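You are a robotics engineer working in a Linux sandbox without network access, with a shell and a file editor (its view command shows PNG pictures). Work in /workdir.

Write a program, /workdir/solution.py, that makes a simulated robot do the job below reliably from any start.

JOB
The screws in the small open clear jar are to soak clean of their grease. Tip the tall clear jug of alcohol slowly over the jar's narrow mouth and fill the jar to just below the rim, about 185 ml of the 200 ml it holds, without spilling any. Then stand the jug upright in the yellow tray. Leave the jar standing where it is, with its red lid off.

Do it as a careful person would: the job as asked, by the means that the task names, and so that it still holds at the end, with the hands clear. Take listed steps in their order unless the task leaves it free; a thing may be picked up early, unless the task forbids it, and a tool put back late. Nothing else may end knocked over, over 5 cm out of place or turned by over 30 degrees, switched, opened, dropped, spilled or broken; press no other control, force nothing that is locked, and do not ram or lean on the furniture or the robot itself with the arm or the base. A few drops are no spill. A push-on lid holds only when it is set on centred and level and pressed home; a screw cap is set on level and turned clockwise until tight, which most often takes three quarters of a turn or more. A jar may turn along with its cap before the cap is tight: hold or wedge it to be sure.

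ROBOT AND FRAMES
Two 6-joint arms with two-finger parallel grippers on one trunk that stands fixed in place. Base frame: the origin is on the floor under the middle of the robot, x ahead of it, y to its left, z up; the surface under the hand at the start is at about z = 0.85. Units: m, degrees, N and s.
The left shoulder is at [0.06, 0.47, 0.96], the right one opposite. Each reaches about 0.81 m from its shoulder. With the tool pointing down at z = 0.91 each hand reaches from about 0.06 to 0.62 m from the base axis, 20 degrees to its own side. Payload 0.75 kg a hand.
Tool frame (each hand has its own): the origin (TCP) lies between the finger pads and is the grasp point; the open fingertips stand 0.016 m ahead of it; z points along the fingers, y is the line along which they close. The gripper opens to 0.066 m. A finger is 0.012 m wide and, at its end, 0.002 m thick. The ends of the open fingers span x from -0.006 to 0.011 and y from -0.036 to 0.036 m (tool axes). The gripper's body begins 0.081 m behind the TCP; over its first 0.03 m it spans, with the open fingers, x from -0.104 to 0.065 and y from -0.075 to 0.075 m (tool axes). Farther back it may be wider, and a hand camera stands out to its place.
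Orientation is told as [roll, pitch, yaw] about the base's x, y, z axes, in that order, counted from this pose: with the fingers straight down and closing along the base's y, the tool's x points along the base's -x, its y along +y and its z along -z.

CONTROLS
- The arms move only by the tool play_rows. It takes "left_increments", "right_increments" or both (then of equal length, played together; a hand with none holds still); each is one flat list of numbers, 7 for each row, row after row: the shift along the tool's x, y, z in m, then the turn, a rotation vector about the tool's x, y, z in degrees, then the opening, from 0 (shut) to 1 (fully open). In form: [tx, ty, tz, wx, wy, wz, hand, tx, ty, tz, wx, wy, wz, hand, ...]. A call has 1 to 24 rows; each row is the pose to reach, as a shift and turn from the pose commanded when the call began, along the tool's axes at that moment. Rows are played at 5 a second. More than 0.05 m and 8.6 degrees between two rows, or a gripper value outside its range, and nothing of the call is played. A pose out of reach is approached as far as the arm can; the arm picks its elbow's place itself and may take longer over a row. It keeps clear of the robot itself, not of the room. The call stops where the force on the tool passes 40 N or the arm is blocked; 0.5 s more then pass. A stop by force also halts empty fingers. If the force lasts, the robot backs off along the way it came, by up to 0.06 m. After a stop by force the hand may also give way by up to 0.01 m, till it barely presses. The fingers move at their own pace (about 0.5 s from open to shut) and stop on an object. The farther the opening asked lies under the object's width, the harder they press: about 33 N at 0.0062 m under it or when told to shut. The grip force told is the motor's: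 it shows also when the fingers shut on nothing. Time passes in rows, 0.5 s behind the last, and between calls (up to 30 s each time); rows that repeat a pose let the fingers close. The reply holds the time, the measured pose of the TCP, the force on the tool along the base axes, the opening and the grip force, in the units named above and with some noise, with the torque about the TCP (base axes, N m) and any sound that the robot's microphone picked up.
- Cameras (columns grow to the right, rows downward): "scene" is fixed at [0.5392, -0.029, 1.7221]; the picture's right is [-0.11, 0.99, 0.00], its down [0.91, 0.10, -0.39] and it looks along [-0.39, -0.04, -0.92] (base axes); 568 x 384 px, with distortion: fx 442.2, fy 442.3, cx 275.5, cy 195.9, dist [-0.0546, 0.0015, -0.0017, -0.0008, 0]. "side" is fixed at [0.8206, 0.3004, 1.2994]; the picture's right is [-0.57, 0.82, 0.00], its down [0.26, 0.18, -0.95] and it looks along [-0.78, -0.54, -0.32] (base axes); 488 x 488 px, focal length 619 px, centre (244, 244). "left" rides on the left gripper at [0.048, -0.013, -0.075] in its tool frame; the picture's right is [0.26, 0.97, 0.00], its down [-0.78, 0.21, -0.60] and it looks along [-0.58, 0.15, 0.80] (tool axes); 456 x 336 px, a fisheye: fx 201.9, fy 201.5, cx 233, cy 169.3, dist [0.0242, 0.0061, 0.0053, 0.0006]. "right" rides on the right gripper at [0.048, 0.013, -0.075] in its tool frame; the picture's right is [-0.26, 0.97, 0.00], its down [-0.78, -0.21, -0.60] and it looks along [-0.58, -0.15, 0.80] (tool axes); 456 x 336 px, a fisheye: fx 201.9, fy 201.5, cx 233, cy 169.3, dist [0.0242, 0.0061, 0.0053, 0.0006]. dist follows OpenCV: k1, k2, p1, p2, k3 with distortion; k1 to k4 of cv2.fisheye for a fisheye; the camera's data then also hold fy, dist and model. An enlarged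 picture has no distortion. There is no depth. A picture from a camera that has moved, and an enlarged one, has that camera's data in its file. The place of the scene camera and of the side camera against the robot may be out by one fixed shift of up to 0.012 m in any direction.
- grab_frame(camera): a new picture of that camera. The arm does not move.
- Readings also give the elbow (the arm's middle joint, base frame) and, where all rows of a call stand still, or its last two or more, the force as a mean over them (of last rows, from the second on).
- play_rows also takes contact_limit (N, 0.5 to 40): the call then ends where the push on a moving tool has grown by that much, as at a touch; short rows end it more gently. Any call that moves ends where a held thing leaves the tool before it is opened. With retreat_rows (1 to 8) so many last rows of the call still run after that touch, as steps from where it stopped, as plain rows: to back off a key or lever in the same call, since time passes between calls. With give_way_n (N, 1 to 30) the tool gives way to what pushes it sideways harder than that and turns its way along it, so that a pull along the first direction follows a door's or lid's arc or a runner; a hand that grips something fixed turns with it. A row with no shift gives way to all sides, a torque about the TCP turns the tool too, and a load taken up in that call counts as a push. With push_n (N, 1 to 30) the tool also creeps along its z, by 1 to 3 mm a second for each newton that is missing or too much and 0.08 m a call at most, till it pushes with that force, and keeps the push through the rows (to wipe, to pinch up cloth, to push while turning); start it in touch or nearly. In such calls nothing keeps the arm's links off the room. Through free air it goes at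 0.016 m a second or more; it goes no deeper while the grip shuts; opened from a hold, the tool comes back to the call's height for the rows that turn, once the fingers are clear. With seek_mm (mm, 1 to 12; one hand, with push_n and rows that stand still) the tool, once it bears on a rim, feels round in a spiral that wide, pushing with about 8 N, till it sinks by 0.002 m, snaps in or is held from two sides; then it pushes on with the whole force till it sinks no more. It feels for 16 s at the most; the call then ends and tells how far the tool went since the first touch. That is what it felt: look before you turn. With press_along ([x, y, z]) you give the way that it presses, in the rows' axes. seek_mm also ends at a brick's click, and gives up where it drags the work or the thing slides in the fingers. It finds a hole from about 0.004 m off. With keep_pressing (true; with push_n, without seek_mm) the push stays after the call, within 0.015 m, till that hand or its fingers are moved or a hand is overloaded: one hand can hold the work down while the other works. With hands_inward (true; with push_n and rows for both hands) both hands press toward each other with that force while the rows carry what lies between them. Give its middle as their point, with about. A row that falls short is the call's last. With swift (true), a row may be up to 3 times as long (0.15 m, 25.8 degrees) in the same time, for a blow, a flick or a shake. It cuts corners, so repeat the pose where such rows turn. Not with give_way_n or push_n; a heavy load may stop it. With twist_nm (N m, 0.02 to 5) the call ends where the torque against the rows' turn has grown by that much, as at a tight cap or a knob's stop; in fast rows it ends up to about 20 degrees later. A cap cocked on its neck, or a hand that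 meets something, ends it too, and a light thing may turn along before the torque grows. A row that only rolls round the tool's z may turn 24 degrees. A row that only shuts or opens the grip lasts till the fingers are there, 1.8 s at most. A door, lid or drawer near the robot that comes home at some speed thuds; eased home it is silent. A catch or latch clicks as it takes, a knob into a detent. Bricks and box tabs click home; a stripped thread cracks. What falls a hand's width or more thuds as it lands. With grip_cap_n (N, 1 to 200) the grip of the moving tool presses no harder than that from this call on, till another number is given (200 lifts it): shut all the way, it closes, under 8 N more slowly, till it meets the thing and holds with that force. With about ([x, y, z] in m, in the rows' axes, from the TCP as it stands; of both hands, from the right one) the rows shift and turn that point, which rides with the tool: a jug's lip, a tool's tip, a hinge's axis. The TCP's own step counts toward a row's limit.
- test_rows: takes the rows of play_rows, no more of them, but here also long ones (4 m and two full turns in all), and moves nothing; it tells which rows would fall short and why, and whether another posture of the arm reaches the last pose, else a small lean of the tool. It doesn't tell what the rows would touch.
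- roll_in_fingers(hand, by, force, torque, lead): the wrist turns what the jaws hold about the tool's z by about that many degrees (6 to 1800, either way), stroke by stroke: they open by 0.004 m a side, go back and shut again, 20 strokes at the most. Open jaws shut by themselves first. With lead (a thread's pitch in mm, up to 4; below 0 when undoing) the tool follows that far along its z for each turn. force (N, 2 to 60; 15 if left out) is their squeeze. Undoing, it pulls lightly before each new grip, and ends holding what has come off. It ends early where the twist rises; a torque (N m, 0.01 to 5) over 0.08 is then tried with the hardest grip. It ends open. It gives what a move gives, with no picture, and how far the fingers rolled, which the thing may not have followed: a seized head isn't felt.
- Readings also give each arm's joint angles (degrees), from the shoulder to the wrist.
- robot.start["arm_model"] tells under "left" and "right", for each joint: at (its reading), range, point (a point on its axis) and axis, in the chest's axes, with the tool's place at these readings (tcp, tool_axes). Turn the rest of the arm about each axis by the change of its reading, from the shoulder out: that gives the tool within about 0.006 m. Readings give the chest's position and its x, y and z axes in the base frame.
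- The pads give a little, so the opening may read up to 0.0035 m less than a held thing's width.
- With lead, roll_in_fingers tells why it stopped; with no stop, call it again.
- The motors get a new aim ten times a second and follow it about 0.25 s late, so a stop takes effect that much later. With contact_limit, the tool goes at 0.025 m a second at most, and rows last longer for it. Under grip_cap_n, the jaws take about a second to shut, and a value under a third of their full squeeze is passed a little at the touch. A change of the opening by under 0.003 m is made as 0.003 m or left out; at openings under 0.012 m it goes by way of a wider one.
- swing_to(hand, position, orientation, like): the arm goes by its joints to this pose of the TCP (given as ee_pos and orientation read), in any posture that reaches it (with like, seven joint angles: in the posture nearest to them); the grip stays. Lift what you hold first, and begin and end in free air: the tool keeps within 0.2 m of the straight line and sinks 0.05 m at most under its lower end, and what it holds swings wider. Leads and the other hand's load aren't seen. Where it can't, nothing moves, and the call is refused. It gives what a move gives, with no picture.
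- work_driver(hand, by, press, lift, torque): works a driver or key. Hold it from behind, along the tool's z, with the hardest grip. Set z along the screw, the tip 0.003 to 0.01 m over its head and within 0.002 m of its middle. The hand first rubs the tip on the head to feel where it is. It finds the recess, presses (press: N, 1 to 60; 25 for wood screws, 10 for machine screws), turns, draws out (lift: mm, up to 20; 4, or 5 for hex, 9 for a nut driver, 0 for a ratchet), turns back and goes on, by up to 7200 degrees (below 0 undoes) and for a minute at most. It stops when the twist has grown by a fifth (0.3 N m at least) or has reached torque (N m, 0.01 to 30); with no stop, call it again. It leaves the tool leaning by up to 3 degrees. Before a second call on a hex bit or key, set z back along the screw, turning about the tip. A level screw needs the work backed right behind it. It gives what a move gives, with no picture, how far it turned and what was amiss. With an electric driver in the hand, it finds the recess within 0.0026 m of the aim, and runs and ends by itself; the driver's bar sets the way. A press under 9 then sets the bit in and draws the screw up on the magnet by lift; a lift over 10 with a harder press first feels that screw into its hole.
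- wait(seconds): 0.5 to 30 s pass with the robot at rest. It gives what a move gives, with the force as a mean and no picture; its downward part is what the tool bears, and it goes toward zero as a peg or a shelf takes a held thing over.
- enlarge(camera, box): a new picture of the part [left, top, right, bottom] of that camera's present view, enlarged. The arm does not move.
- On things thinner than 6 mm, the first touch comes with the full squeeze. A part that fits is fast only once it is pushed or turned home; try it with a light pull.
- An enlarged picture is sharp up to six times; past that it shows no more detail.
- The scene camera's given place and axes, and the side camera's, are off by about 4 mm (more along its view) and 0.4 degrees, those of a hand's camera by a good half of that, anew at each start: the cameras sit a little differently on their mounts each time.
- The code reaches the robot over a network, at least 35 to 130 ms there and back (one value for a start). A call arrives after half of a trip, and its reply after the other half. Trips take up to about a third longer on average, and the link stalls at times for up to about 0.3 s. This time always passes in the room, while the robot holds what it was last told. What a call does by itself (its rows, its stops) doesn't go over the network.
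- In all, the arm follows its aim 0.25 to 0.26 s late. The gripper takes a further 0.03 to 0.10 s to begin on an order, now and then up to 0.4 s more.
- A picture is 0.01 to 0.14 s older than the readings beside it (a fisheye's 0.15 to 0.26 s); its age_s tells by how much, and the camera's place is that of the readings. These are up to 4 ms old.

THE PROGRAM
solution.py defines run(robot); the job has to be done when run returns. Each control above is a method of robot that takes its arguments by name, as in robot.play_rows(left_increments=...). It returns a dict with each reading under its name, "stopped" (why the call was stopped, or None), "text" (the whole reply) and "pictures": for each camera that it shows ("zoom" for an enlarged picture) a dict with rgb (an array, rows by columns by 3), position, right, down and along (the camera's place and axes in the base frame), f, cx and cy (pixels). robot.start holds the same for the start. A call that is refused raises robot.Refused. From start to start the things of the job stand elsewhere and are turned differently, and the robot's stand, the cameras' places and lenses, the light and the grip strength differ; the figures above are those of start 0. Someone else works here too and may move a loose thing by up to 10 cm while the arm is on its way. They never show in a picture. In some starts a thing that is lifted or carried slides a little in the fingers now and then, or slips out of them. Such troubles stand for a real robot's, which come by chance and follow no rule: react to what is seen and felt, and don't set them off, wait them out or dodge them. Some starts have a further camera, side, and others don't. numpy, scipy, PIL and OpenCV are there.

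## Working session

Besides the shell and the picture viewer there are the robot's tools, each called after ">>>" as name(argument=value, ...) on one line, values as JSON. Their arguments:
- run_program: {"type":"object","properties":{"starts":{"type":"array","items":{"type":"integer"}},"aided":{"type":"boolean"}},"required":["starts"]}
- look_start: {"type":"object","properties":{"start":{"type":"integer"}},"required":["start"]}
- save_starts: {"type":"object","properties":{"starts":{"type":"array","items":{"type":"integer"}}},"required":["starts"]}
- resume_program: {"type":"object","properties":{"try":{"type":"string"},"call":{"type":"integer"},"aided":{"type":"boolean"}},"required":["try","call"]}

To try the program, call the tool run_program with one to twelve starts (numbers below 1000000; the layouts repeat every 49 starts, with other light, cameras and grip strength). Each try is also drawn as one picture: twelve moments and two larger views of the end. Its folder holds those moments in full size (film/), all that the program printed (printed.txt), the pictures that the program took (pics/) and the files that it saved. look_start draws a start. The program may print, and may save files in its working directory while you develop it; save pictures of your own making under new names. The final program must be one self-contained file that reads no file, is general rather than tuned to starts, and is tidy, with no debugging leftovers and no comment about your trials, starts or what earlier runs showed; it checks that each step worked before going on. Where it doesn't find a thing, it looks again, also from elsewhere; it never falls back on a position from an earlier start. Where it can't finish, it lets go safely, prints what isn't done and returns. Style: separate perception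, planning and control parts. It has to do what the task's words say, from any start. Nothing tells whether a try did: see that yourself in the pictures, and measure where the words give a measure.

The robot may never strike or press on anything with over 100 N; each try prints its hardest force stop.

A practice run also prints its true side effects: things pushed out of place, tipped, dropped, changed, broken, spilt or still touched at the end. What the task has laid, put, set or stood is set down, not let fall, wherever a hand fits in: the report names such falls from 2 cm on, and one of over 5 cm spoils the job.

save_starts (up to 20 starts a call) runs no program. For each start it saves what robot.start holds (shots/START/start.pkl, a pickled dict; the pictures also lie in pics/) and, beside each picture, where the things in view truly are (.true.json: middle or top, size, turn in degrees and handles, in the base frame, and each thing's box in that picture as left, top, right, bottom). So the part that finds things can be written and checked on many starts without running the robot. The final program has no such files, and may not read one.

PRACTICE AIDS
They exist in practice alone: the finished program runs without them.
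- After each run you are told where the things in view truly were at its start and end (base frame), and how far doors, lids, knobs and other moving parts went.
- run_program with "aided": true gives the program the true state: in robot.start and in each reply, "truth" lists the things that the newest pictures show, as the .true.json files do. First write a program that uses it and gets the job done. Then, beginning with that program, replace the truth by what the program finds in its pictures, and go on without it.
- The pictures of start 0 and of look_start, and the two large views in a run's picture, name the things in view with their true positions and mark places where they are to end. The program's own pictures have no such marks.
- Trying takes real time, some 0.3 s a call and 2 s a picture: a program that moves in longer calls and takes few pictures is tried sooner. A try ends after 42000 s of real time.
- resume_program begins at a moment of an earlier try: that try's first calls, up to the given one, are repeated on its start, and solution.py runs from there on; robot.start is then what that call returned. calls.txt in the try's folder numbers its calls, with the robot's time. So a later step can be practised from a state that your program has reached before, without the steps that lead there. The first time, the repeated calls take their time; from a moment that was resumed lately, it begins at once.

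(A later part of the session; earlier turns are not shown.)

```bash
cd /workdir; cat src/a_* src/b_* src/c_*
```

```text
"""Fill the screw jar with alcohol from the jug, then stand the jug in the yellow tray.

The jug is too wide for the gripper, so one hand pinches its wall at the rim and pours over the opposite side,
while the other hand's camera watches the lip and the level in the jar. Lengths are in metres, angles in degrees
unless noted, and poses are 4 x 4 matrices in the base frame.
"""
import time
from collections import Counter

import cv2
import numpy as np
from scipy.spatial.transform import Rotation

# ================================================================ the things

TABLE_Z = 0.85
JUG_HEIGHT, JUG_RIM_R, JUG_FOOT_R, JUG_WALL = 0.120, 0.042, 0.037, 0.002
JUG_TAPER = (JUG_RIM_R - JUG_FOOT_R) / JUG_HEIGHT
JAR_HEIGHT, JAR_BODY_R, JAR_NECK_R = 0.0825, 0.033, 0.025
RING_HEIGHT, RING_R = 0.067, 0.0265
RING_TO_MOUTH = JAR_HEIGHT - RING_HEIGHT
TRAY_HALF, TRAY_HEIGHT, TRAY_FLOOR = np.array([0.10, 0.07]), 0.030, 0.003

# ================================================================ geometry

UP = np.array([0.0, 0.0, 1.0])


def norm(v):
    return np.linalg.norm(v, axis=-1)


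def dot(a, b):
    return (a * b).sum(-1)


def unit(v):
    v = np.asarray(v, float)
    return v / (norm(v)[..., None] + 1e-12)


def heading(degrees):
    a = np.radians(degrees)
    return np.stack([np.cos(a), np.sin(a), np.zeros_like(a)], -1)


def azimuth(v):
    return np.degrees(np.arctan2(v[..., 1], v[..., 0]))


def wrapped(degrees):
    return (degrees + 180) % 360 - 180


def angle_between(a, b):
    return np.degrees(np.arccos(np.clip(dot(unit(a), unit(b)), -1, 1)))


def turn(axis, degrees):
    vectors = unit(axis) * np.radians(degrees)[..., None]
    return Rotation.from_rotvec(vectors.reshape(-1, 3)).as_matrix().reshape(vectors.shape + (3,))


def turn_onto(a, b):
    """The least rotation that takes direction a to direction b."""
    return turn(np.cross(a, b), angle_between(a, b))


def pose(R, p):
    p = np.asarray(p, float)
    T = np.zeros(np.broadcast_shapes(R.shape[:-2], p.shape[:-1]) + (4, 4))
    T[..., :3, :3], T[..., :3, 3], T[..., 3, 3] = R, p, 1
    return T


def standing(centre, axis=UP):
    return pose(turn_onto(UP, axis), centre)


def origin(T):
    return T[..., :3, 3]


def axis_of(T):
    return T[..., :3, 2]


def shifted(T, d):
    return pose(T[..., :3, :3], origin(T) + d)


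def inverse(T):
    return np.linalg.inv(T)


def apply(T, points):
    """One point or a list of points, carried by one pose or by many."""
    points = np.asarray(points, float)
    moved = np.atleast_2d(points) @ np.swapaxes(T[..., :3, :3], -1, -2) + origin(T)[..., None, :]
    return moved[..., 0, :] if points.ndim == 1 else moved


def blend(A, B, s):
    """Poses at the fractions s of the straight way from A to B."""
    s = np.asarray(s)[:, None]
    w = Rotation.from_matrix(A[:3, :3].T @ B[:3, :3]).as_rotvec()
    return pose(A[:3, :3] @ Rotation.from_rotvec(w * s).as_matrix(), (1 - s) * origin(A) + s * origin(B))


def eased(count):
    """Fractions of a way that starts and ends gently, one a step."""
    return 0.5 - 0.5 * np.cos(np.pi * np.arange(1, count + 1) / count)


def separation(A, B):
    """Distance and angle between poses."""
    cosine = ((A[..., :3, :3] * B[..., :3, :3]).sum((-1, -2)) - 1) / 2
    return norm(origin(A) - origin(B)), np.degrees(np.arccos(np.clip(cosine, -1, 1)))


def spokes(axis, count, first=(1.0, 0.1, 0.0)):
    """Unit vectors evenly spaced round an axis."""
    a = unit(first - dot(first, axis) * axis)
    t = np.linspace(0, 2 * np.pi, count, endpoint=False)[:, None]
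    return np.cos(t) * a + np.sin(t) * np.cross(axis, a)


def mesh(*ranges):
    """All combinations of values from several ranges, one a row."""
    return np.stack(np.meshgrid(*ranges, indexing="ij"), -1).reshape(-1, len(ranges))


def cylinder_points(levels, count=12):
    """Points on circles round the z axis, given as (height, radius)."""
    return np.concatenate([z * UP + r * spokes(UP, count) for z, r in levels])


JUG_POINTS = cylinder_points([(0, JUG_RIM_R), (-JUG_HEIGHT, JUG_FOOT_R)], 16)
JAR_POINTS = cylinder_points([(RING_TO_MOUTH, JAR_NECK_R), (0, 0.028), (-0.017, JAR_BODY_R), (-0.04, JAR_BODY_R),
                              (-RING_HEIGHT, JAR_BODY_R)])


# ================================================================ perception: pictures and outline fits

class View:
    """One picture with its camera model."""

    def __init__(self, picture):
        self.rgb = np.asarray(picture["rgb"], np.float32)
        self.height, self.width = self.rgb.shape[:2]
        self.position = np.asarray(picture["position"], float)
        self.axes = unit(np.array([picture["right"], picture["down"], picture["along"]], float))
        self.f = np.array([picture["f"], picture.get("fy") or picture["f"]], float)
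        self.centre = np.array([picture["cx"], picture["cy"]], float)
        self.dist = picture.get("dist")
        self.fisheye = picture.get("model") == "fisheye"

    def project(self, points):
        c = (np.asarray(points, float) - self.position) @ self.axes.T
        xy, z = c[..., :2], c[..., 2:]
        if self.fisheye:
            r = norm(xy)[..., None] + 1e-12
            a = np.arctan2(r, z)
            k, a2 = self.dist, a * a
            xy = xy / r * a * (1 + a2 * (k[0] + a2 * (k[1] + a2 * (k[2] + a2 * k[3]))))
        else:
            xy = xy / np.maximum(z, 1e-4)
            if self.dist is not None:
                k1, k2, p1, p2, k3 = self.dist
                x, y = np.moveaxis(np.clip(xy, -1.5, 1.5), -1, 0)
                r2 = x * x + y * y
                g = 1 + r2 * (k1 + r2 * (k2 + r2 * k3))
                xy = np.stack([x * g + 2 * p1 * x * y + p2 * (r2 + 2 * x * x),
                               y * g + p1 * (r2 + 2 * y * y) + 2 * p2 * x * y], -1)
        return xy * self.f + self.centre

    def pose(self):
        return pose(Rotation.from_matrix(self.axes.T).as_matrix(), self.position)

    def doubt(self):
        """How far off a thing's distance and lean (radians) may seem: more so from a hand than from a fixed place."""
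        return (0.02, 0.08) if self.fisheye else (0.0, 0.005)

    def at_height(self, point, z):
        """Where the line of sight through a point meets a height."""
        return self.position + (point - self.position) * (z - self.position[2]) / (point[2] - self.position[2])

    def pixels_per_metre(self, point):
        return float(self.f[0] / norm(point - self.position))

    def inside(self, uv, margin=1.0):
        return ((uv > margin) & (uv < np.array([self.width, self.height]) - margin)).all(-1)

    def box_around(self, point, reach):
        """The square of pixels that covers this much to each side of a point, kept inside the picture."""
        half = int(np.clip(reach * self.pixels_per_metre(point), 16, self.height // 2 - 1))
        u, v = np.clip(self.project(point), half, np.array([self.width, self.height]) - half).astype(int)
        return [int(u - half), int(v - half), int(u + half), int(v + half)]

    def channels(self, blur):
        return np.moveaxis(cv2.GaussianBlur(self.rgb, (0, 0), blur), -1, 0)

    def redness(self):
        r, g, b = self.channels(0.6)
        return np.clip((r - g - np.maximum(g - b, 0)) / (r + g + b + 30), 0, 1)

    def tints(self):
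        """How yellow and how blue each pixel is, whatever its brightness."""
        r, g, b = self.channels(0.8) + 8
        return np.dstack([(2 * g - r - b) / (r + g + b), np.log(b / r)])

    def lit(self):
        """1 where the picture shows something other than the black robot or the lens's dark border."""
        brightest = cv2.GaussianBlur(self.rgb.max(-1), (0, 0), 1.0)
        return (brightest > 0.3 * np.percentile(brightest[::4, ::4], 85)).astype(np.float32)


def sample(image, uv):
    """Image values at continuous pixel positions of any shape; zero outside."""
    flat = np.clip(uv.reshape(-1, 2) - 0.5, -9, 9999).astype(np.float32)
    count, width = len(flat), 1024
    flat = np.concatenate([flat, np.zeros((-count % width, 2), np.float32)]).reshape(-1, width, 2)
    values = cv2.remap(image, flat, None, cv2.INTER_LINEAR)
    return values.reshape((-1,) + image.shape[2:])[:count].reshape(uv.shape[:-1] + image.shape[2:])


def trace(view, points, tangents):
    """Pixel positions and unit normals of a space curve."""
    uv = view.project(points)
    t = unit(view.project(points + 1e-4 * tangents) - uv)
    return uv, np.stack([t[..., 1], -t[..., 0]], -1)


def fit_outline(view, guess, curves, evidence, widths, doubt):
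    """Pulls a thing's outline onto the picture; returns its pose and the evidence at each point of the outline.

    curves(pose) gives points and tangents, evidence(uv, normals) a number from 0 to 1 for each place. widths are
    the capture ranges in pixels, coarse to fine; doubt is that about the guess's place, lean and spin (radians).
    """
    def beside(uv, normals, offsets):
        return evidence(uv[:, None] + normals[:, None] * offsets[:, None], normals[:, None])

    x, T = np.zeros(6), guess
    prior = 1 / np.repeat(doubt, [3, 2, 1]) ** 2
    for width in np.repeat(widths, 4):
        points, tangents = curves(T)
        uv, normals = trace(view, points, tangents)
        offsets = np.linspace(-2.5, 2.5, 21) * width
        pull = beside(uv, normals, offsets) ** 2 * np.exp(-0.5 * (offsets / width) ** 2)
        miss = (pull * offsets).sum(1) / (pull.sum(1) + 1e-9)
        weight = pull.max(1) / (0.5 * width + 0.5) ** 2
        slope = dot(view.project(points[:, None] + 1e-4 * np.eye(3)) - uv[:, None], normals[:, None]) / 1e-4
        J = np.hstack([slope, np.cross(points - origin(T), slope)])
        x += np.linalg.solve(J.T * weight @ J + np.diag(prior), 1.3 * J.T @ (weight * miss) - prior * x)
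        T = pose(cv2.Rodrigues(x[3:])[0] @ guess[:3, :3], origin(guess) + x[:3])
    return T, beside(*trace(view, *curves(T)), np.array([-0.7, 0, 0.7]) * widths[-1]).max(1)


def placed_scores(view, placed, tangents, evidence):
    """The mean evidence for each of many placings of one curve."""
    return np.concatenate([evidence(*trace(view, part, tangents)).mean(1)
                           for part in np.array_split(placed, 1 + len(placed) // 2000)])


def distinct_best(scores, places, count, apart):
    """Indices of the highest scores whose places lie apart."""
    scores, found = scores.ravel().copy(), []
    for _ in range(count):
        found.append(int(scores.argmax()))
        scores[norm(places - places[found[-1]]) <= apart] = -np.inf
    return found


def sight_grid(view, point, across, along, step):
    """Shifts of a point, finely spaced across the line of sight and coarsely along it."""
    sight = unit(point - view.position)
    s = np.arange(-int(across / step), int(across / step) + 1) * step
    grid = mesh(s, s, np.arange(-int(along / step / 4), int(along / step / 4) + 1) * step * 4)
    return grid[norm(grid[:, :2]) <= across] @ np.array([*spokes(sight, 4, view.axes[0])[:2], sight])


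# ================================================================ perception: the jar, by the red ring on its neck

def ring_curve(ring):
    s = spokes(axis_of(ring), 72)
    return origin(ring) + RING_R * s, np.cross(axis_of(ring), s)


def ring_evidence(view, scale, blur=0.0):
    """By how much a thin line is redder than both its sides."""
    red = cv2.GaussianBlur(view.redness(), (0, 0), max(blur, 0.1))
    half = max(0.0035 * scale, 2.0) + blur

    def evidence(uv, normals):
        sides = np.maximum(sample(red, uv + half * normals), sample(red, uv - half * normals))
        return np.tanh(np.maximum(sample(red, uv) - sides, 0) / 0.08)
    return evidence


def fit_ring(view, guess, across=0.0, along=0.0, lean=0.003):
    """The ring's pose near a guess, and the share of the ring that is seen."""
    if across:
        step = max(0.002, across / 22)
        scale = view.pixels_per_metre(origin(guess))
        points, tangents = ring_curve(guess)
        shifts = sight_grid(view, origin(guess), across, along, step)
        scores = placed_scores(view, points[::2] + shifts[:, None], tangents[::2],
                               ring_evidence(view, scale, 0.4 * step * scale))
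        guess = shifted(guess, shifts[scores.argmax()])
    scale = view.pixels_per_metre(origin(guess))
    widths = np.maximum(np.array([0.003, 0.002, 0.0015]) * scale, 1.0)
    ring, seen = fit_outline(view, guess, ring_curve, ring_evidence(view, scale), widths,
                             (max(along, 0.01), lean, lean))
    return ring, float((seen > 0.4).mean())


# ================================================================ perception: the jug, by its outline

def jug_curves(view, jug):
    """The jug's rim (both edges, or its silhouette from the side), its two sides and the near edge of its foot.

    Each curve runs so that its normal in the picture points away from the jug's wall.
    """
    eye, centre, axis = view.position, origin(jug), axis_of(jug)
    above = (eye - centre) @ axis
    out = unit(eye - centre - above * axis)
    side = np.cross(axis, out)
    graze = np.arccos(np.clip((JUG_RIM_R + above * JUG_TAPER) / ((eye - centre) @ out + 1e-9), -1, 0.98))
    if view.fisheye or above > 0.45 * norm(eye - centre):
        s = spokes(axis, 48, out)
        points = [centre + JUG_RIM_R * s, centre + (JUG_RIM_R - JUG_WALL) * s]
        tangents = [np.cross(s, axis), np.cross(axis, s)]
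    else:
        a = np.linspace(-1.1, 1.1, 32)[:, None]
        s = np.sin(a) * side - np.copysign(np.cos(a), above) * out
        points, tangents = [centre + JUG_RIM_R * s], [np.cross(s, axis) * np.copysign(1, above)]
    depth = np.linspace(0.04, 0.96, 18)[:, None] * JUG_HEIGHT
    for sign in (1, -1):
        n = np.cos(graze) * out + sign * np.sin(graze) * side
        points.append(centre - depth * axis + (JUG_RIM_R - depth * JUG_TAPER) * n)
        tangents.append(np.tile(-sign * (axis + JUG_TAPER * n), (len(depth), 1)))
    a = np.linspace(-0.85, 0.85, 16)[:, None] * graze
    n = np.cos(a) * out + np.sin(a) * side
    points.append(centre - (JUG_HEIGHT - 0.001) * axis + JUG_FOOT_R * n)
    tangents.append(np.cross(n, axis))
    return np.concatenate(points), np.concatenate(tangents)


def jug_evidence(view, blur=0.7):
    """Colour steps across a curve, where the side towards the jug's wall is not the black robot."""
    image = np.log(cv2.GaussianBlur(view.rgb, (0, 0), blur) + 20)
    tint = image - 0.6 * image.mean(-1, keepdims=True)
    lit = view.lit()

    def step(uv, way):
        return norm(sample(tint, uv + blur * way) - sample(tint, uv - blur * way))

    def evidence(uv, normals):
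        edge = np.maximum(step(uv, normals) - step(uv, normals[..., ::-1] * [1, -1]), 0)
        return edge / (edge + 0.04) * sample(lit, uv - 1.5 * normals) * view.inside(uv, 2)
    return evidence


def refine_jug(view, guesses, doubt=(0.006, 0.08, 0.08)):
    """The best of the fits from several guesses, and the share of the outline that it finds."""
    evidence = jug_evidence(view)
    widths = np.maximum(np.array([0.002, 0.001, 0.0005]) * view.pixels_per_metre(origin(guesses[0])), 0.8)
    fits = [fit_outline(view, guess, lambda T: jug_curves(view, T), evidence, widths, doubt)
            for guess in guesses]
    jug, seen = max(fits, key=lambda fit: fit[1].mean())
    return jug, float(seen.mean())


def fit_jug(view, guess, across=0.01, along=0.01, lean=0.1):
    """The jug's pose (origin in the middle of its rim) within some distance of a guess, and the fit's quality."""
    step = max(0.0015, across / 16)
    coarse = jug_evidence(view, max(0.7, 0.5 * step * view.pixels_per_metre(origin(guess))))
    points, tangents = jug_curves(view, guess)
    shifts = sight_grid(view, origin(guess), across, along, step)
    scores = placed_scores(view, points[::2] + shifts[:, None], tangents[::2], coarse)
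    return refine_jug(view, shifted(guess, shifts[distinct_best(scores, shifts, 4, 0.005)]),
                      (max(along, 0.01), lean, lean))


def search_held_jug(view, jug, pinch):
    """The held jug after it may have turned about the pinch or slid along its own axis."""
    angles = np.linspace(-9, 9, 7)
    moves = mesh(angles, angles, angles[::2], np.arange(0, 37, 4.0))
    turns = Rotation.from_rotvec(moves[:, :3] @ jug[:3, :3].T, degrees=True).as_matrix()
    changes = pose(turns, pinch - turns @ pinch - turns @ axis_of(jug) * moves[:, 3:] / 1000)
    points, tangents = jug_curves(view, jug)
    scores = placed_scores(view, apply(changes, points[::2]), tangents[::2], jug_evidence(view, 2.0))
    return refine_jug(view, [jug, *(changes[distinct_best(scores, moves, 5, 6.1)] @ jug)])


# ================================================================ perception: the bench as a whole

CELL = 0.0025
BENCH_X, BENCH_Y = np.arange(0.12, 0.72, CELL), np.arange(-0.62, 0.62, CELL)
BENCH_SHAPE = (len(BENCH_X), len(BENCH_Y))
BENCH_CELLS = mesh(BENCH_X, BENCH_Y, [0.0])


def from_above(view, image, z):
    """An image laid out on the level plane at height z over the bench."""
    return sample(image, view.project(BENCH_CELLS + z * UP).reshape(BENCH_SHAPE + (2,)))


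def disc(radius, hole=-1.0):
    s = np.arange(-round(radius / CELL), round(radius / CELL) + 1) * CELL
    r = np.hypot(*np.meshgrid(s, s))
    return ((r <= radius) & (r >= hole)).astype(np.float32)


def mean_under(image, kernel):
    return cv2.filter2D(image, -1, kernel / np.abs(kernel).sum(), borderType=cv2.BORDER_CONSTANT)


def best_cells(scores, z, count):
    return BENCH_CELLS[distinct_best(scores, BENCH_CELLS, count, 0.05)] + z * UP


def tints_against_wood(view):
    """The picture's tints, less those of the bench top, which is what most of the bench shows."""
    tints = view.tints()
    top = (from_above(view, view.lit(), TABLE_Z) > 0.99) & (BENCH_X[:, None] > 0.27)
    return tints - np.median(from_above(view, tints, TABLE_Z)[top], 0) if top.any() else tints


def jar_candidates(view):
    """Places where the picture shows something like a thin red ring at the jar's height."""
    z = TABLE_Z + RING_HEIGHT
    thin = cv2.morphologyEx(from_above(view, view.redness(), z), cv2.MORPH_TOPHAT, np.uint8(disc(0.006)))
    return best_cells(mean_under(np.tanh(thin / 0.06), disc(RING_R + 0.002, RING_R - 0.002)), z, 3)


def jug_candidates(view):
    """Places of the jug's rim where the picture shows a light grey patch as wide as its liquid."""
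    yellow, blue = np.moveaxis(tints_against_wood(view), -1, 0)
    brightness = view.rgb.mean(-1)
    light = np.clip(4 * brightness / np.percentile(brightness, 75) - 1.8, 0, 1)
    grey = np.exp(-((blue - 0.8) / 0.45) ** 2 - (yellow / 0.12) ** 2) * light
    return best_cells(mean_under(from_above(view, np.float32(grey), TABLE_Z + 0.045), disc(0.034)),
                      TABLE_Z + JUG_HEIGHT, 5)


def tray_curves(eye, tray):
    """The tray's four sides: at the rim, or at the foot where a side faces the eye. Normals point outwards."""
    points, tangents = [], []
    for out in heading(np.arange(0.0, 360, 90)):
        along = np.cross(out, UP)
        reach, length = np.abs(out[:2]) @ TRAY_HALF, np.abs(along[:2]) @ TRAY_HALF - 0.015
        facing = apply(inverse(tray), eye) @ out > reach + 0.02
        middle = (reach - 0.003) * out - TRAY_HEIGHT * UP if facing else reach * out
        points.append(middle + np.linspace(-length, length, 20)[:, None] * along)
        tangents.append(np.tile(along, (20, 1)))
    return apply(tray, np.concatenate(points)), np.concatenate(tangents) @ tray[:3, :3].T


def yellowness(view):
    """1 where the picture is as yellow as the tray, -1 where it is not, 0 where the robot is in the way."""
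    yellow, blue = np.moveaxis(tints_against_wood(view), -1, 0)
    return np.float32(np.tanh(np.minimum((yellow - 0.07) / 0.04, (0.6 - blue) / 0.2))) * view.lit()


def find_tray(view):
    """The tray's pose (origin in the middle of its rim), and the share of its outline that is seen."""
    yellow, z = yellowness(view), TABLE_Z + TRAY_HEIGHT
    layout = np.ascontiguousarray(from_above(view, yellow, z - 0.005)[::2, ::2])
    cells = BENCH_CELLS.reshape(BENCH_SHAPE + (3,))[::2, ::2] + z * UP
    s = np.arange(-28, 29) * 2 * CELL
    lit, fits = view.lit(), []

    def evidence(uv, normals):
        inner, outer = uv - 1.5 * normals, uv + 1.5 * normals
        step = np.maximum(sample(yellow, inner), 0) - np.maximum(sample(yellow, outer), 0)
        return np.clip(step, 0, 1) * (0.3 + 0.7 * sample(lit, outer)) * view.inside(uv, 3)

    for yaw in np.arange(0.0, 180, 6):
        beyond = (np.abs(mesh(s, s, [0.0]) @ turn(UP, yaw))[:, :2] - TRAY_HALF).max(1).reshape(len(s), len(s))
        scores = mean_under(layout, np.float32(2.0 * (beyond < 0) - 1.0 * (beyond < 0.015)))
        centre = cells.reshape(-1, 3)[scores.argmax()]
        widths = np.maximum(np.array([0.006, 0.003, 0.002]) * view.pixels_per_metre(centre), 1.0)
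        fits.append(fit_outline(view, pose(turn(UP, yaw), centre), lambda T: tray_curves(view.position, T), evidence,
                                widths, (0.004, 0.01, 0.05)))
    tray, seen = max(fits, key=lambda fit: fit[1].mean())
    return tray, float((seen > 0.25).mean())


def silhouette(view, place, points):
    """1 where the picture shows a standing thing that is given by points round it."""
    mask = np.zeros((view.height, view.width), np.float32)
    return cv2.fillConvexPoly(mask, cv2.convexHull(np.int32(view.project(place + 1.1 * points))), 1.0)


def newly_yellow(before, now, jug):
    """The area of the bench that has turned yellow between two pictures of a fixed camera, and was in view before."""
    old, new = (np.uint8(from_above(before, np.float32(image), TABLE_Z + 0.02) > 0.5) for image in
                (silhouette(before, jug, JUG_POINTS) + (yellowness(before) > -0.5), yellowness(now)))
    return float((new > cv2.dilate(old, np.uint8(disc(0.008)))).sum() * CELL ** 2)


class Clutter:
    """How far each place on the bench lies from anything but bare bench top, the jug and the jar aside."""

    def __init__(self, view, jug, jar):
        yellow, blue = np.moveaxis(tints_against_wood(view), -1, 0)
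        wood = np.float32((np.abs(yellow) < 0.075) & (np.abs(blue) < 0.5)) * view.lit()
        bare = np.max([wood, silhouette(view, jug, JUG_POINTS), silhouette(view, jar, JAR_POINTS)], 0)
        bare = cv2.medianBlur(np.uint8(from_above(view, bare, TABLE_Z + 0.01) > 0.5), 7)
        self.distance = cv2.distanceTransform(np.pad(bare, 1), cv2.DIST_L2, 5)[1:-1, 1:-1] * CELL

    def room(self, points):
        cells = (points[..., :2] - [BENCH_X[0], BENCH_Y[0]]) / CELL + 0.5
        return sample(self.distance, cells[..., ::-1])
```

```bash
cd /workdir; cat src/d_* src/e_* src/g_* src/h_*
```

```text
# ================================================================ perception: the liquid

JUG_DEPTH = 0.116
JUG_ML_PER_M3 = 1.06e6


def jug_bore(depth):
    """The jug's inner radius at a depth below its rim."""
    return JUG_RIM_R - JUG_WALL - JUG_TAPER * depth


def jug_volume(depth):
    """Millilitres in the upright jug when the surface lies at this depth below the rim."""
    a, b = jug_bore(depth), jug_bore(JUG_DEPTH)
    return JUG_ML_PER_M3 * np.pi * (JUG_DEPTH - depth) * (a * a + a * b + b * b) / 3


def jug_holds(tilt):
    """Millilitres that the jug holds below its lip at a tilt."""
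    depth = (np.arange(100) + 0.5) / 100 * JUG_DEPTH
    r = jug_bore(depth)
    a = np.clip((jug_bore(0) - depth / np.tan(np.radians(np.asarray(tilt))[..., None])) / r, -1, 1)
    return JUG_ML_PER_M3 * JUG_DEPTH * (r * r * (np.arccos(a) - a * np.sqrt(1 - a * a))).mean(-1)


TILTS = np.arange(87.0, 20.0, -1.0)
HELD_AT_TILTS = jug_holds(TILTS)


def tilt_holding(volume):
    """The tilt at which this much liquid just reaches the lip."""
    return float(np.interp(volume, HELD_AT_TILTS, TILTS))


def jug_surface(view, jug):
    """The depth of the liquid's surface below the standing jug's rim, and how clearly its edge shows."""
    depths = np.arange(0.025, 0.108, 0.0005)
    image = np.log(view.channels(0.8)[0] + 20)
    s = spokes(axis_of(jug), 90)
    points = origin(jug) - depths[:, None, None] * axis_of(jug) + jug_bore(depths)[:, None, None] * s
    uv, normals = trace(view, points, np.cross(s, axis_of(jug)))
    darker_inside = sample(image, uv + 1.2 * normals) - sample(image, uv - 1.2 * normals)
    scores = (np.tanh(darker_inside / 0.06) * sample(view.lit(), uv)).mean(1)
    return float(depths[scores.argmax()]), float(scores.max())


JAR_ML = 200.0
LEVEL_STEP = 0.0005
LEVELS = np.arange(0.004 - RING_HEIGHT, RING_TO_MOUTH + 1e-6, LEVEL_STEP)


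def jar_bore(level):
    """The jar's inner radius at a height above its ring."""
    return np.interp(level, [-0.018, -0.002], [JAR_BODY_R - 0.002, JAR_NECK_R - 0.002])


JAR_VOLUMES = JAR_ML * np.cumsum(jar_bore(LEVELS) ** 2) / np.sum(jar_bore(LEVELS) ** 2)


def unrest(views):
    """From 0 to 1, how much each pixel changes over pictures taken one after another from the same place."""
    frames = np.array([np.log(cv2.GaussianBlur(view.rgb, (0, 0), 1.2) + 20) for view in views])
    frames -= np.median(frames - frames[0], axis=(1, 2), keepdims=True)
    spread = norm(frames.std(0))
    slope = norm(norm(np.stack(np.gradient(frames.mean(0), axis=(0, 1)), -1)))
    change = (spread / (3 * np.median(spread) + 0.3 * slope)) ** 2
    return np.float32(change / (1 + change))


def jar_content(views, ring, expected, doubt):
    """Millilitres in the jar, and how clearly that shows, from quick pictures taken just after pouring.

    The liquid is as clear as the jar, but its surface still ripples while all else stands still.
    """
    view, up = views[0], axis_of(ring)
    moving, clear = unrest(views), np.float32(view.redness() < 0.25)
    away = unit(np.cross(up, np.cross(origin(ring) - view.position, up)))
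    heights = LEVELS[0] + np.arange(-16, len(LEVELS) + 16) * LEVEL_STEP
    window, scores = np.linspace(1, 0.2, 16), 0
    for side in (1, -1):
        wall = side * jar_bore(heights)[:, None, None] * (turn(up, np.linspace(-70, 70, 57)) @ away)
        uv = view.project(origin(ring) + heights[:, None, None] * up + wall)
        weights = sample(clear, uv)
        sums = [(sample(moving, uv) * weights).mean(1), weights.mean(1) + 1e-3]
        below, above = (np.divide(*(np.convolve(s, kernel, "valid") for s in sums))
                        for kernel in (np.append(np.zeros(17), window), np.append(window[::-1], np.zeros(17))))
        scores = scores + side * (below - above) / 2
    scores = cv2.GaussianBlur(scores, (0, 0), 2.5).ravel()
    best = (scores - 0.01 * ((JAR_VOLUMES - expected) / doubt) ** 2).argmax()
    return float(JAR_VOLUMES[best]), float(scores[best])

# ================================================================ planning: the arms

ROWS_PER_SECOND, ROWS_PER_CALL = 5, 24
PARK_JOINTS = np.radians([0, -20, 90, 0, 110, 0])
PLAN_EASE, LEAST_EASE = 10.0, 3.0
MACHINES_X = 0.71

# Balls (x, y, z, radius) in the tool frame that together enclose a hand, and the radius of a forearm.
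HAND_BALLS = np.array([[0, 0.025, -0.005, 0.022], [0, -0.025, -0.005, 0.022], [0, 0.04, -0.05, 0.035],
                       [0, -0.04, -0.05, 0.035], [0, 0.045, -0.105, 0.04], [0, -0.045, -0.105, 0.04],
                       [0.055, 0, -0.085, 0.025], [-0.06, 0, -0.11, 0.035], [-0.11, 0, -0.125, 0.05],
                       [0, 0, -0.16, 0.05]])
FOREARM_R = 0.05
ARM_RADII = np.append(HAND_BALLS[:, 3], [FOREARM_R] * 4)


class Linkage:
    """Closed-form kinematics of one arm, for one pose or many.

    The joints, in radians, are waist, shoulder, elbow, forearm roll, wrist bend and wrist twist.
    """

    def __init__(self, start, name):
        model = start["arm_model"][name]
        points = np.array(model["point"])
        self.name, self.side = name, 1 if name == "left" else -1
        self.shoulder = np.array(start["chest position"]) + points[1]
        self.upper, self.fore = norm(points[3] - points[1]), norm(points[5] - points[3])
        self.hand = norm(np.array(model["tcp"]) - points[5])
        self.camera = np.array([0.048, -0.013 * self.side, -0.075])

    def wrist(self, T):
        return origin(T) - self.hand * axis_of(T)

    def waist(self, T):
        return azimuth(self.wrist(T) - self.shoulder)

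    @staticmethod
    def limbs(waist, shoulder, elbow):
        """The directions of the upper arm, the forearm and the elbow's axis."""
        out = heading(np.degrees(waist))
        upper, fore = (np.sin(a)[..., None] * out + np.cos(a)[..., None] * UP for a in (shoulder, shoulder + elbow))
        return upper, fore, np.cross(UP, out)

    def joints(self, T):
        d = self.wrist(T) - self.shoulder
        waist = np.arctan2(d[..., 1], d[..., 0])
        elbow = np.arccos(np.clip((dot(d, d) - self.upper ** 2 - self.fore ** 2) / (2 * self.upper * self.fore), -1, 1))
        shoulder = np.arccos(unit(d)[..., 2]) - np.arctan2(self.fore * np.sin(elbow),
                                                           self.upper + self.fore * np.cos(elbow))
        _, fore, across = self.limbs(waist, shoulder, elbow)
        y, z = T[..., :3, 1], axis_of(T)
        hinge = unit(np.cross(fore, z))
        return np.stack([waist, shoulder, elbow, np.arctan2(dot(np.cross(across, hinge), fore), dot(across, hinge)),
                         np.arccos(np.clip(dot(fore, z), -1, 1)),
                         np.arctan2(dot(np.cross(hinge, y), z), dot(hinge, y))], -1)

    def tool(self, q):
        upper, fore, across = self.limbs(q[..., 0], q[..., 1], q[..., 2])
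        roll, bend, twist = q[..., 3:4], q[..., 4:5], q[..., 5:6]
        hinge = np.cos(roll) * across + np.sin(roll) * np.cross(fore, across)
        z = np.cos(bend) * fore + np.sin(bend) * np.cross(hinge, fore)
        y = np.cos(twist) * hinge + np.sin(twist) * np.cross(z, hinge)
        return pose(np.stack([np.cross(y, z), y, z], -1),
                    self.shoulder + self.upper * upper + self.fore * fore + self.hand * z)

    def balls(self, T):
        """The centres of the balls that enclose hand and forearm; their radii are ARM_RADII."""
        q = self.joints(T)
        fore = self.limbs(q[..., 0], q[..., 1], q[..., 2])[1]
        back = np.linspace(0, 0.8, 4)[:, None] * self.fore
        return np.concatenate([apply(T, HAND_BALLS[:, :3]), self.wrist(T)[..., None, :] - back * fore[..., None, :]], -2)

    def ease(self, T):
        """How far a pose stays inside the arm's reach and short of the machines, in degrees or units of 2 mm.

        An arm that is almost straight counts as out of reach: there its own friction reads as a large force.
        """
        waist, shoulder, elbow, roll, bend, twist = np.moveaxis(np.degrees(self.joints(T)), -1, 0)
        front = (apply(T, HAND_BALLS[:, :3])[..., 0] + HAND_BALLS[:, 3]).max(-1)
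        return np.min([1.5 * (elbow - 32), 150 - elbow, 2 * (69 - shoulder), shoulder + 50, 124 - bend, bend - 8,
                       160 - abs(roll), 165 - abs(twist), 130 - abs(waist), 500 * (MACHINES_X + 0.02 - front)], 0)

    def by_joints(self, A, B, count=40):
        """The way from one pose to another with all joints moving evenly."""
        return self.tool(np.linspace(self.joints(A), self.joints(B), count))

    def drawn_back(self, T, degrees):
        """A pose raised by swinging the wrist up about the shoulder, which needs no more reach."""
        d = self.wrist(T) - self.shoulder
        return shifted(T, turn(np.cross(d, UP), degrees) @ d - d)


def ball_gap(a, radii_a, b, radii_b):
    """The least gap between two sets of balls."""
    return (norm(a[..., :, None, :] - b[..., None, :, :]) - radii_a[:, None] - radii_b).min((-1, -2))

# ================================================================ control: one arm

TOOL_DOWN = np.diag([-1.0, 1.0, -1.0])

# How far each joint trails its command under load (sag) and friction (play); both grow with the wrist's reach.
JOINT_SAG, SAG_PER_METRE = np.radians([[0, 1.3, -0.75, 0, 0, 0], [0, -4.8, 1.7, 0, 0, 0]])
JOINT_PLAY, PLAY_PER_METRE = np.radians([[0.2, 0.37, 0.42, 0.35, 0.33, 0.33], [0, 1.75, 0, 0, 0, 0]])


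class Setback(Exception):
    """A step did not work out; the job is taken up again from a fresh look at the bench."""


class Stop(Setback):
    """A move ended early because of the force on the tool."""


class Slip(Setback):
    """The jug slid in the fingers or left them."""


def stretches(path, speed, rate):
    """Cuts a dense path into eased runs of rows, one for each call; speed and rate of turn are peak values."""
    distance, angle = separation(path[:-1], path[1:])
    times = np.append(0, np.cumsum(np.maximum(distance / speed, angle / rate) + 1e-9))
    rows = np.pi / 2 * ROWS_PER_SECOND * times[-1]
    calls = int(rows // ROWS_PER_CALL) + 1
    for call in range(calls):
        wanted = (call + eased(max(2, int(rows / calls) + 1))) / calls * times[-1]
        places = np.minimum(np.interp(wanted, times, np.arange(len(path))), len(path) - 1 - 1e-6)
        yield [blend(path[int(i)], path[int(i) + 1], [i % 1])[0] for i in places]


def take_picture(robot, camera):
    return View(robot.grab_frame(camera=camera)["pictures"][camera])


def enlarge(robot, camera, view, point, reach):
    """An enlarged picture of what lies round a point, for a camera that has not moved since it took view."""
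    return View(robot.enlarge(camera=camera, box=view.box_around(point, reach))["pictures"]["zoom"])


class Arm:
    """Moves one arm along tool poses, leading each joint by what its friction and load hold back."""

    def __init__(self, robot, name):
        self.robot, self.name = robot, name
        self.links = Linkage(robot.start, name)
        self.opening, self.stopped = 1.0, False
        self.take_reading(robot.start)
        self.mount = inverse(View(robot.start["pictures"][name]).pose()) @ self.pose
        self.command, self.sag = self.pose, JOINT_SAG

    def take_reading(self, reply):
        R = Rotation.from_euler("xyz", reply[self.name + "_orientation"], degrees=True).as_matrix()
        self.pose = pose(R @ TOOL_DOWN, reply[self.name + "_ee_pos"])
        self.gap = reply[self.name + "_finger_gap"]

    def look(self):
        view = take_picture(self.robot, self.name)
        self.pose = view.pose() @ self.mount
        return view

    def play(self, commands):
        """Sends one command a row."""
        steps = inverse(self.command) @ np.array(commands)
        rows = np.column_stack([origin(steps), Rotation.from_matrix(steps[:, :3, :3]).as_rotvec(degrees=True),
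                                np.full(len(steps), self.opening)])
        try:
            reply = self.robot.play_rows(**{self.name + "_increments": rows.ravel().tolist()})
        except self.robot.Refused as refusal:
            raise Setback(f"a move of the {self.name} arm was refused ({refusal})") from None
        self.take_reading(reply)
        self.stopped = bool(reply["stopped"])
        if self.stopped:
            self.command = self.pose
            raise Stop(f"the {self.name} arm was stopped ({reply['stopped']})")
        self.command = commands[-1]

    def drag(self, T):
        """Each joint's sag and play at a tool pose."""
        reach = norm((self.links.wrist(T) - self.links.shoulder)[:2])
        return self.sag + reach * SAG_PER_METRE, JOINT_PLAY + reach * PLAY_PER_METRE

    def lead(self, poses):
        """The commands under which the tool should pass through these poses, and each joint's last sense."""
        held = self.links.joints(self.pose)
        offset = self.links.joints(self.command) - held
        commands, sense = [], np.zeros(6)
        for T in poses:
            wanted, (sag, play) = self.links.joints(T), self.drag(T)
            moving = np.abs(wanted - held) > np.radians(0.06)
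            sense = np.where(moving, np.sign(wanted - held), sense)
            aim = np.where(sense != 0, sag + sense * play, offset)
            offset = offset + np.clip(aim - offset, -np.radians(1.5), np.radians(1.5))
            held = np.where(moving, wanted, held)
            commands.append(self.links.tool(held + offset))
        return commands, sense

    def follow(self, poses, in_free_air=True):
        """Plays one pose a row; in free air, it learns each joint's sag from how far it trails its command."""
        before = self.links.joints(self.pose)
        commands, sense = self.lead(poses)
        self.play(commands)
        if in_free_air:
            now, (sag, play) = self.links.joints(self.pose), self.drag(self.pose)
            lag = self.links.joints(self.command) - now - sag
            slid = (np.abs(now - before) > np.radians(0.15)) & (sense != 0)
            self.sag = self.sag + 0.7 * (lag - np.where(slid, sense * play, np.clip(lag, -play, play)))

    def glide(self, path, speed, rate):
        for poses in stretches(path, speed, rate):
            self.follow(poses)

    def move(self, T, speed=0.08, rate=20.0):
        self.glide(np.array([self.pose, T]), speed, rate)

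    def swing(self, T):
        self.glide(self.links.by_joints(self.pose, T), 0.17, 32.0)

    def recover(self):
        """After a stop far out, raises the shoulder and then bends the elbow: singly, they read as less force."""
        if self.stopped and np.degrees(self.links.joints(self.pose)[2]) < 45:
            for shoulder, elbow in ((-11, -2), (1, 10)):
                change = np.outer(np.linspace(0, 1, 20), np.radians([0, shoulder, elbow, 0, 0, 0]))
                wrists = self.links.wrist(self.links.tool(self.links.joints(self.pose) + change))
                self.glide(pose(self.pose[:3, :3], origin(self.pose) + wrists - wrists[0]), 0.05, 20.0)

    def park(self):
        self.recover()
        parked = self.links.tool(PARK_JOINTS)
        if separation(self.pose, parked)[0] > 0.04:
            self.swing(parked)

    def set_opening(self, *openings):
        for self.opening in openings:
            self.play([self.command] * 3)
# ================================================================ control: looking over the bench

JAR_FOUND, JUG_FOUND, TRAY_FOUND = 0.6, 0.5, 0.6
LOOKOUTS = np.radians([[-30, -10, 70, 0, 115, -30], [-60, 10, 50, 0, 115, -60]])


def find_jar(view, closer):
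    """The centre of the jar's ring, or None. closer(point, reach) gives an enlarged picture."""
    fits = [fit_ring(view, standing(place), 0.008, *view.doubt()) for place in jar_candidates(view)]
    for ring, share in sorted(fits, key=lambda fit: -fit[1])[:2]:
        if share > 0.3:
            ring, share = fit_ring(closer(origin(ring), 0.06), ring, 0.006, *view.doubt())
            if share > JAR_FOUND:
                return view.at_height(origin(ring), TABLE_Z + RING_HEIGHT)
    return None


def find_jug(view, closer, hints):
    """The centre of the standing jug's rim, or None. hints are places where it was last stood."""
    fits = [fit_jug(view, standing(place), 0.025, *view.doubt()) for place in [*hints, *jug_candidates(view)]]
    for jug, quality in sorted(fits, key=lambda fit: -fit[1])[:3]:
        if quality > 0.3:
            jug = standing(view.at_height(origin(jug), TABLE_Z + JUG_HEIGHT))
            jug, quality = fit_jug(closer(origin(jug) - 0.05 * UP, 0.09), jug, 0.012, *view.doubt())
            if quality > JUG_FOUND:
                return view.at_height(origin(jug), TABLE_Z + JUG_HEIGHT)
    return None


def viewpoints(robot, arms):
    """Names cameras one after another: the fixed ones, then those on the hands, each brought over the bench."""
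    yield "scene"
    if "side" in robot.start["pictures"]:
        yield "side"
    for arm in arms:
        mirror = np.array([arm.links.side, 1, 1, 1, 1, arm.links.side])
        for joints in LOOKOUTS:
            arm.swing(arm.links.tool(joints * mirror))
            yield arm.name
        arm.park()


def survey(robot, arms, hints):
    """Finds the jug, the jar and the tray with the arms out of the way."""
    for arm in arms:
        arm.park()
    jug = jar = tray = overview = None
    for camera in viewpoints(robot, arms):
        view = take_picture(robot, camera)
        overview = overview or view

        def closer(point, reach):
            return enlarge(robot, camera, view, point, reach)

        jar = find_jar(view, closer) if jar is None else jar
        jug = find_jug(view, closer, hints) if jug is None else jug
        if tray is None:
            tray, share = find_tray(view)
            tray = tray if share > TRAY_FOUND else None
        missing = [name for name, found in (("jug", jug), ("jar", jar), ("tray", tray)) if found is None]
        if not missing:
            for arm in arms:
                arm.park()
            return Bench(jug, jar, tray, Clutter(overview, jug, jar), overview)
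    raise Setback("no camera shows the " + " or the ".join(missing))
```

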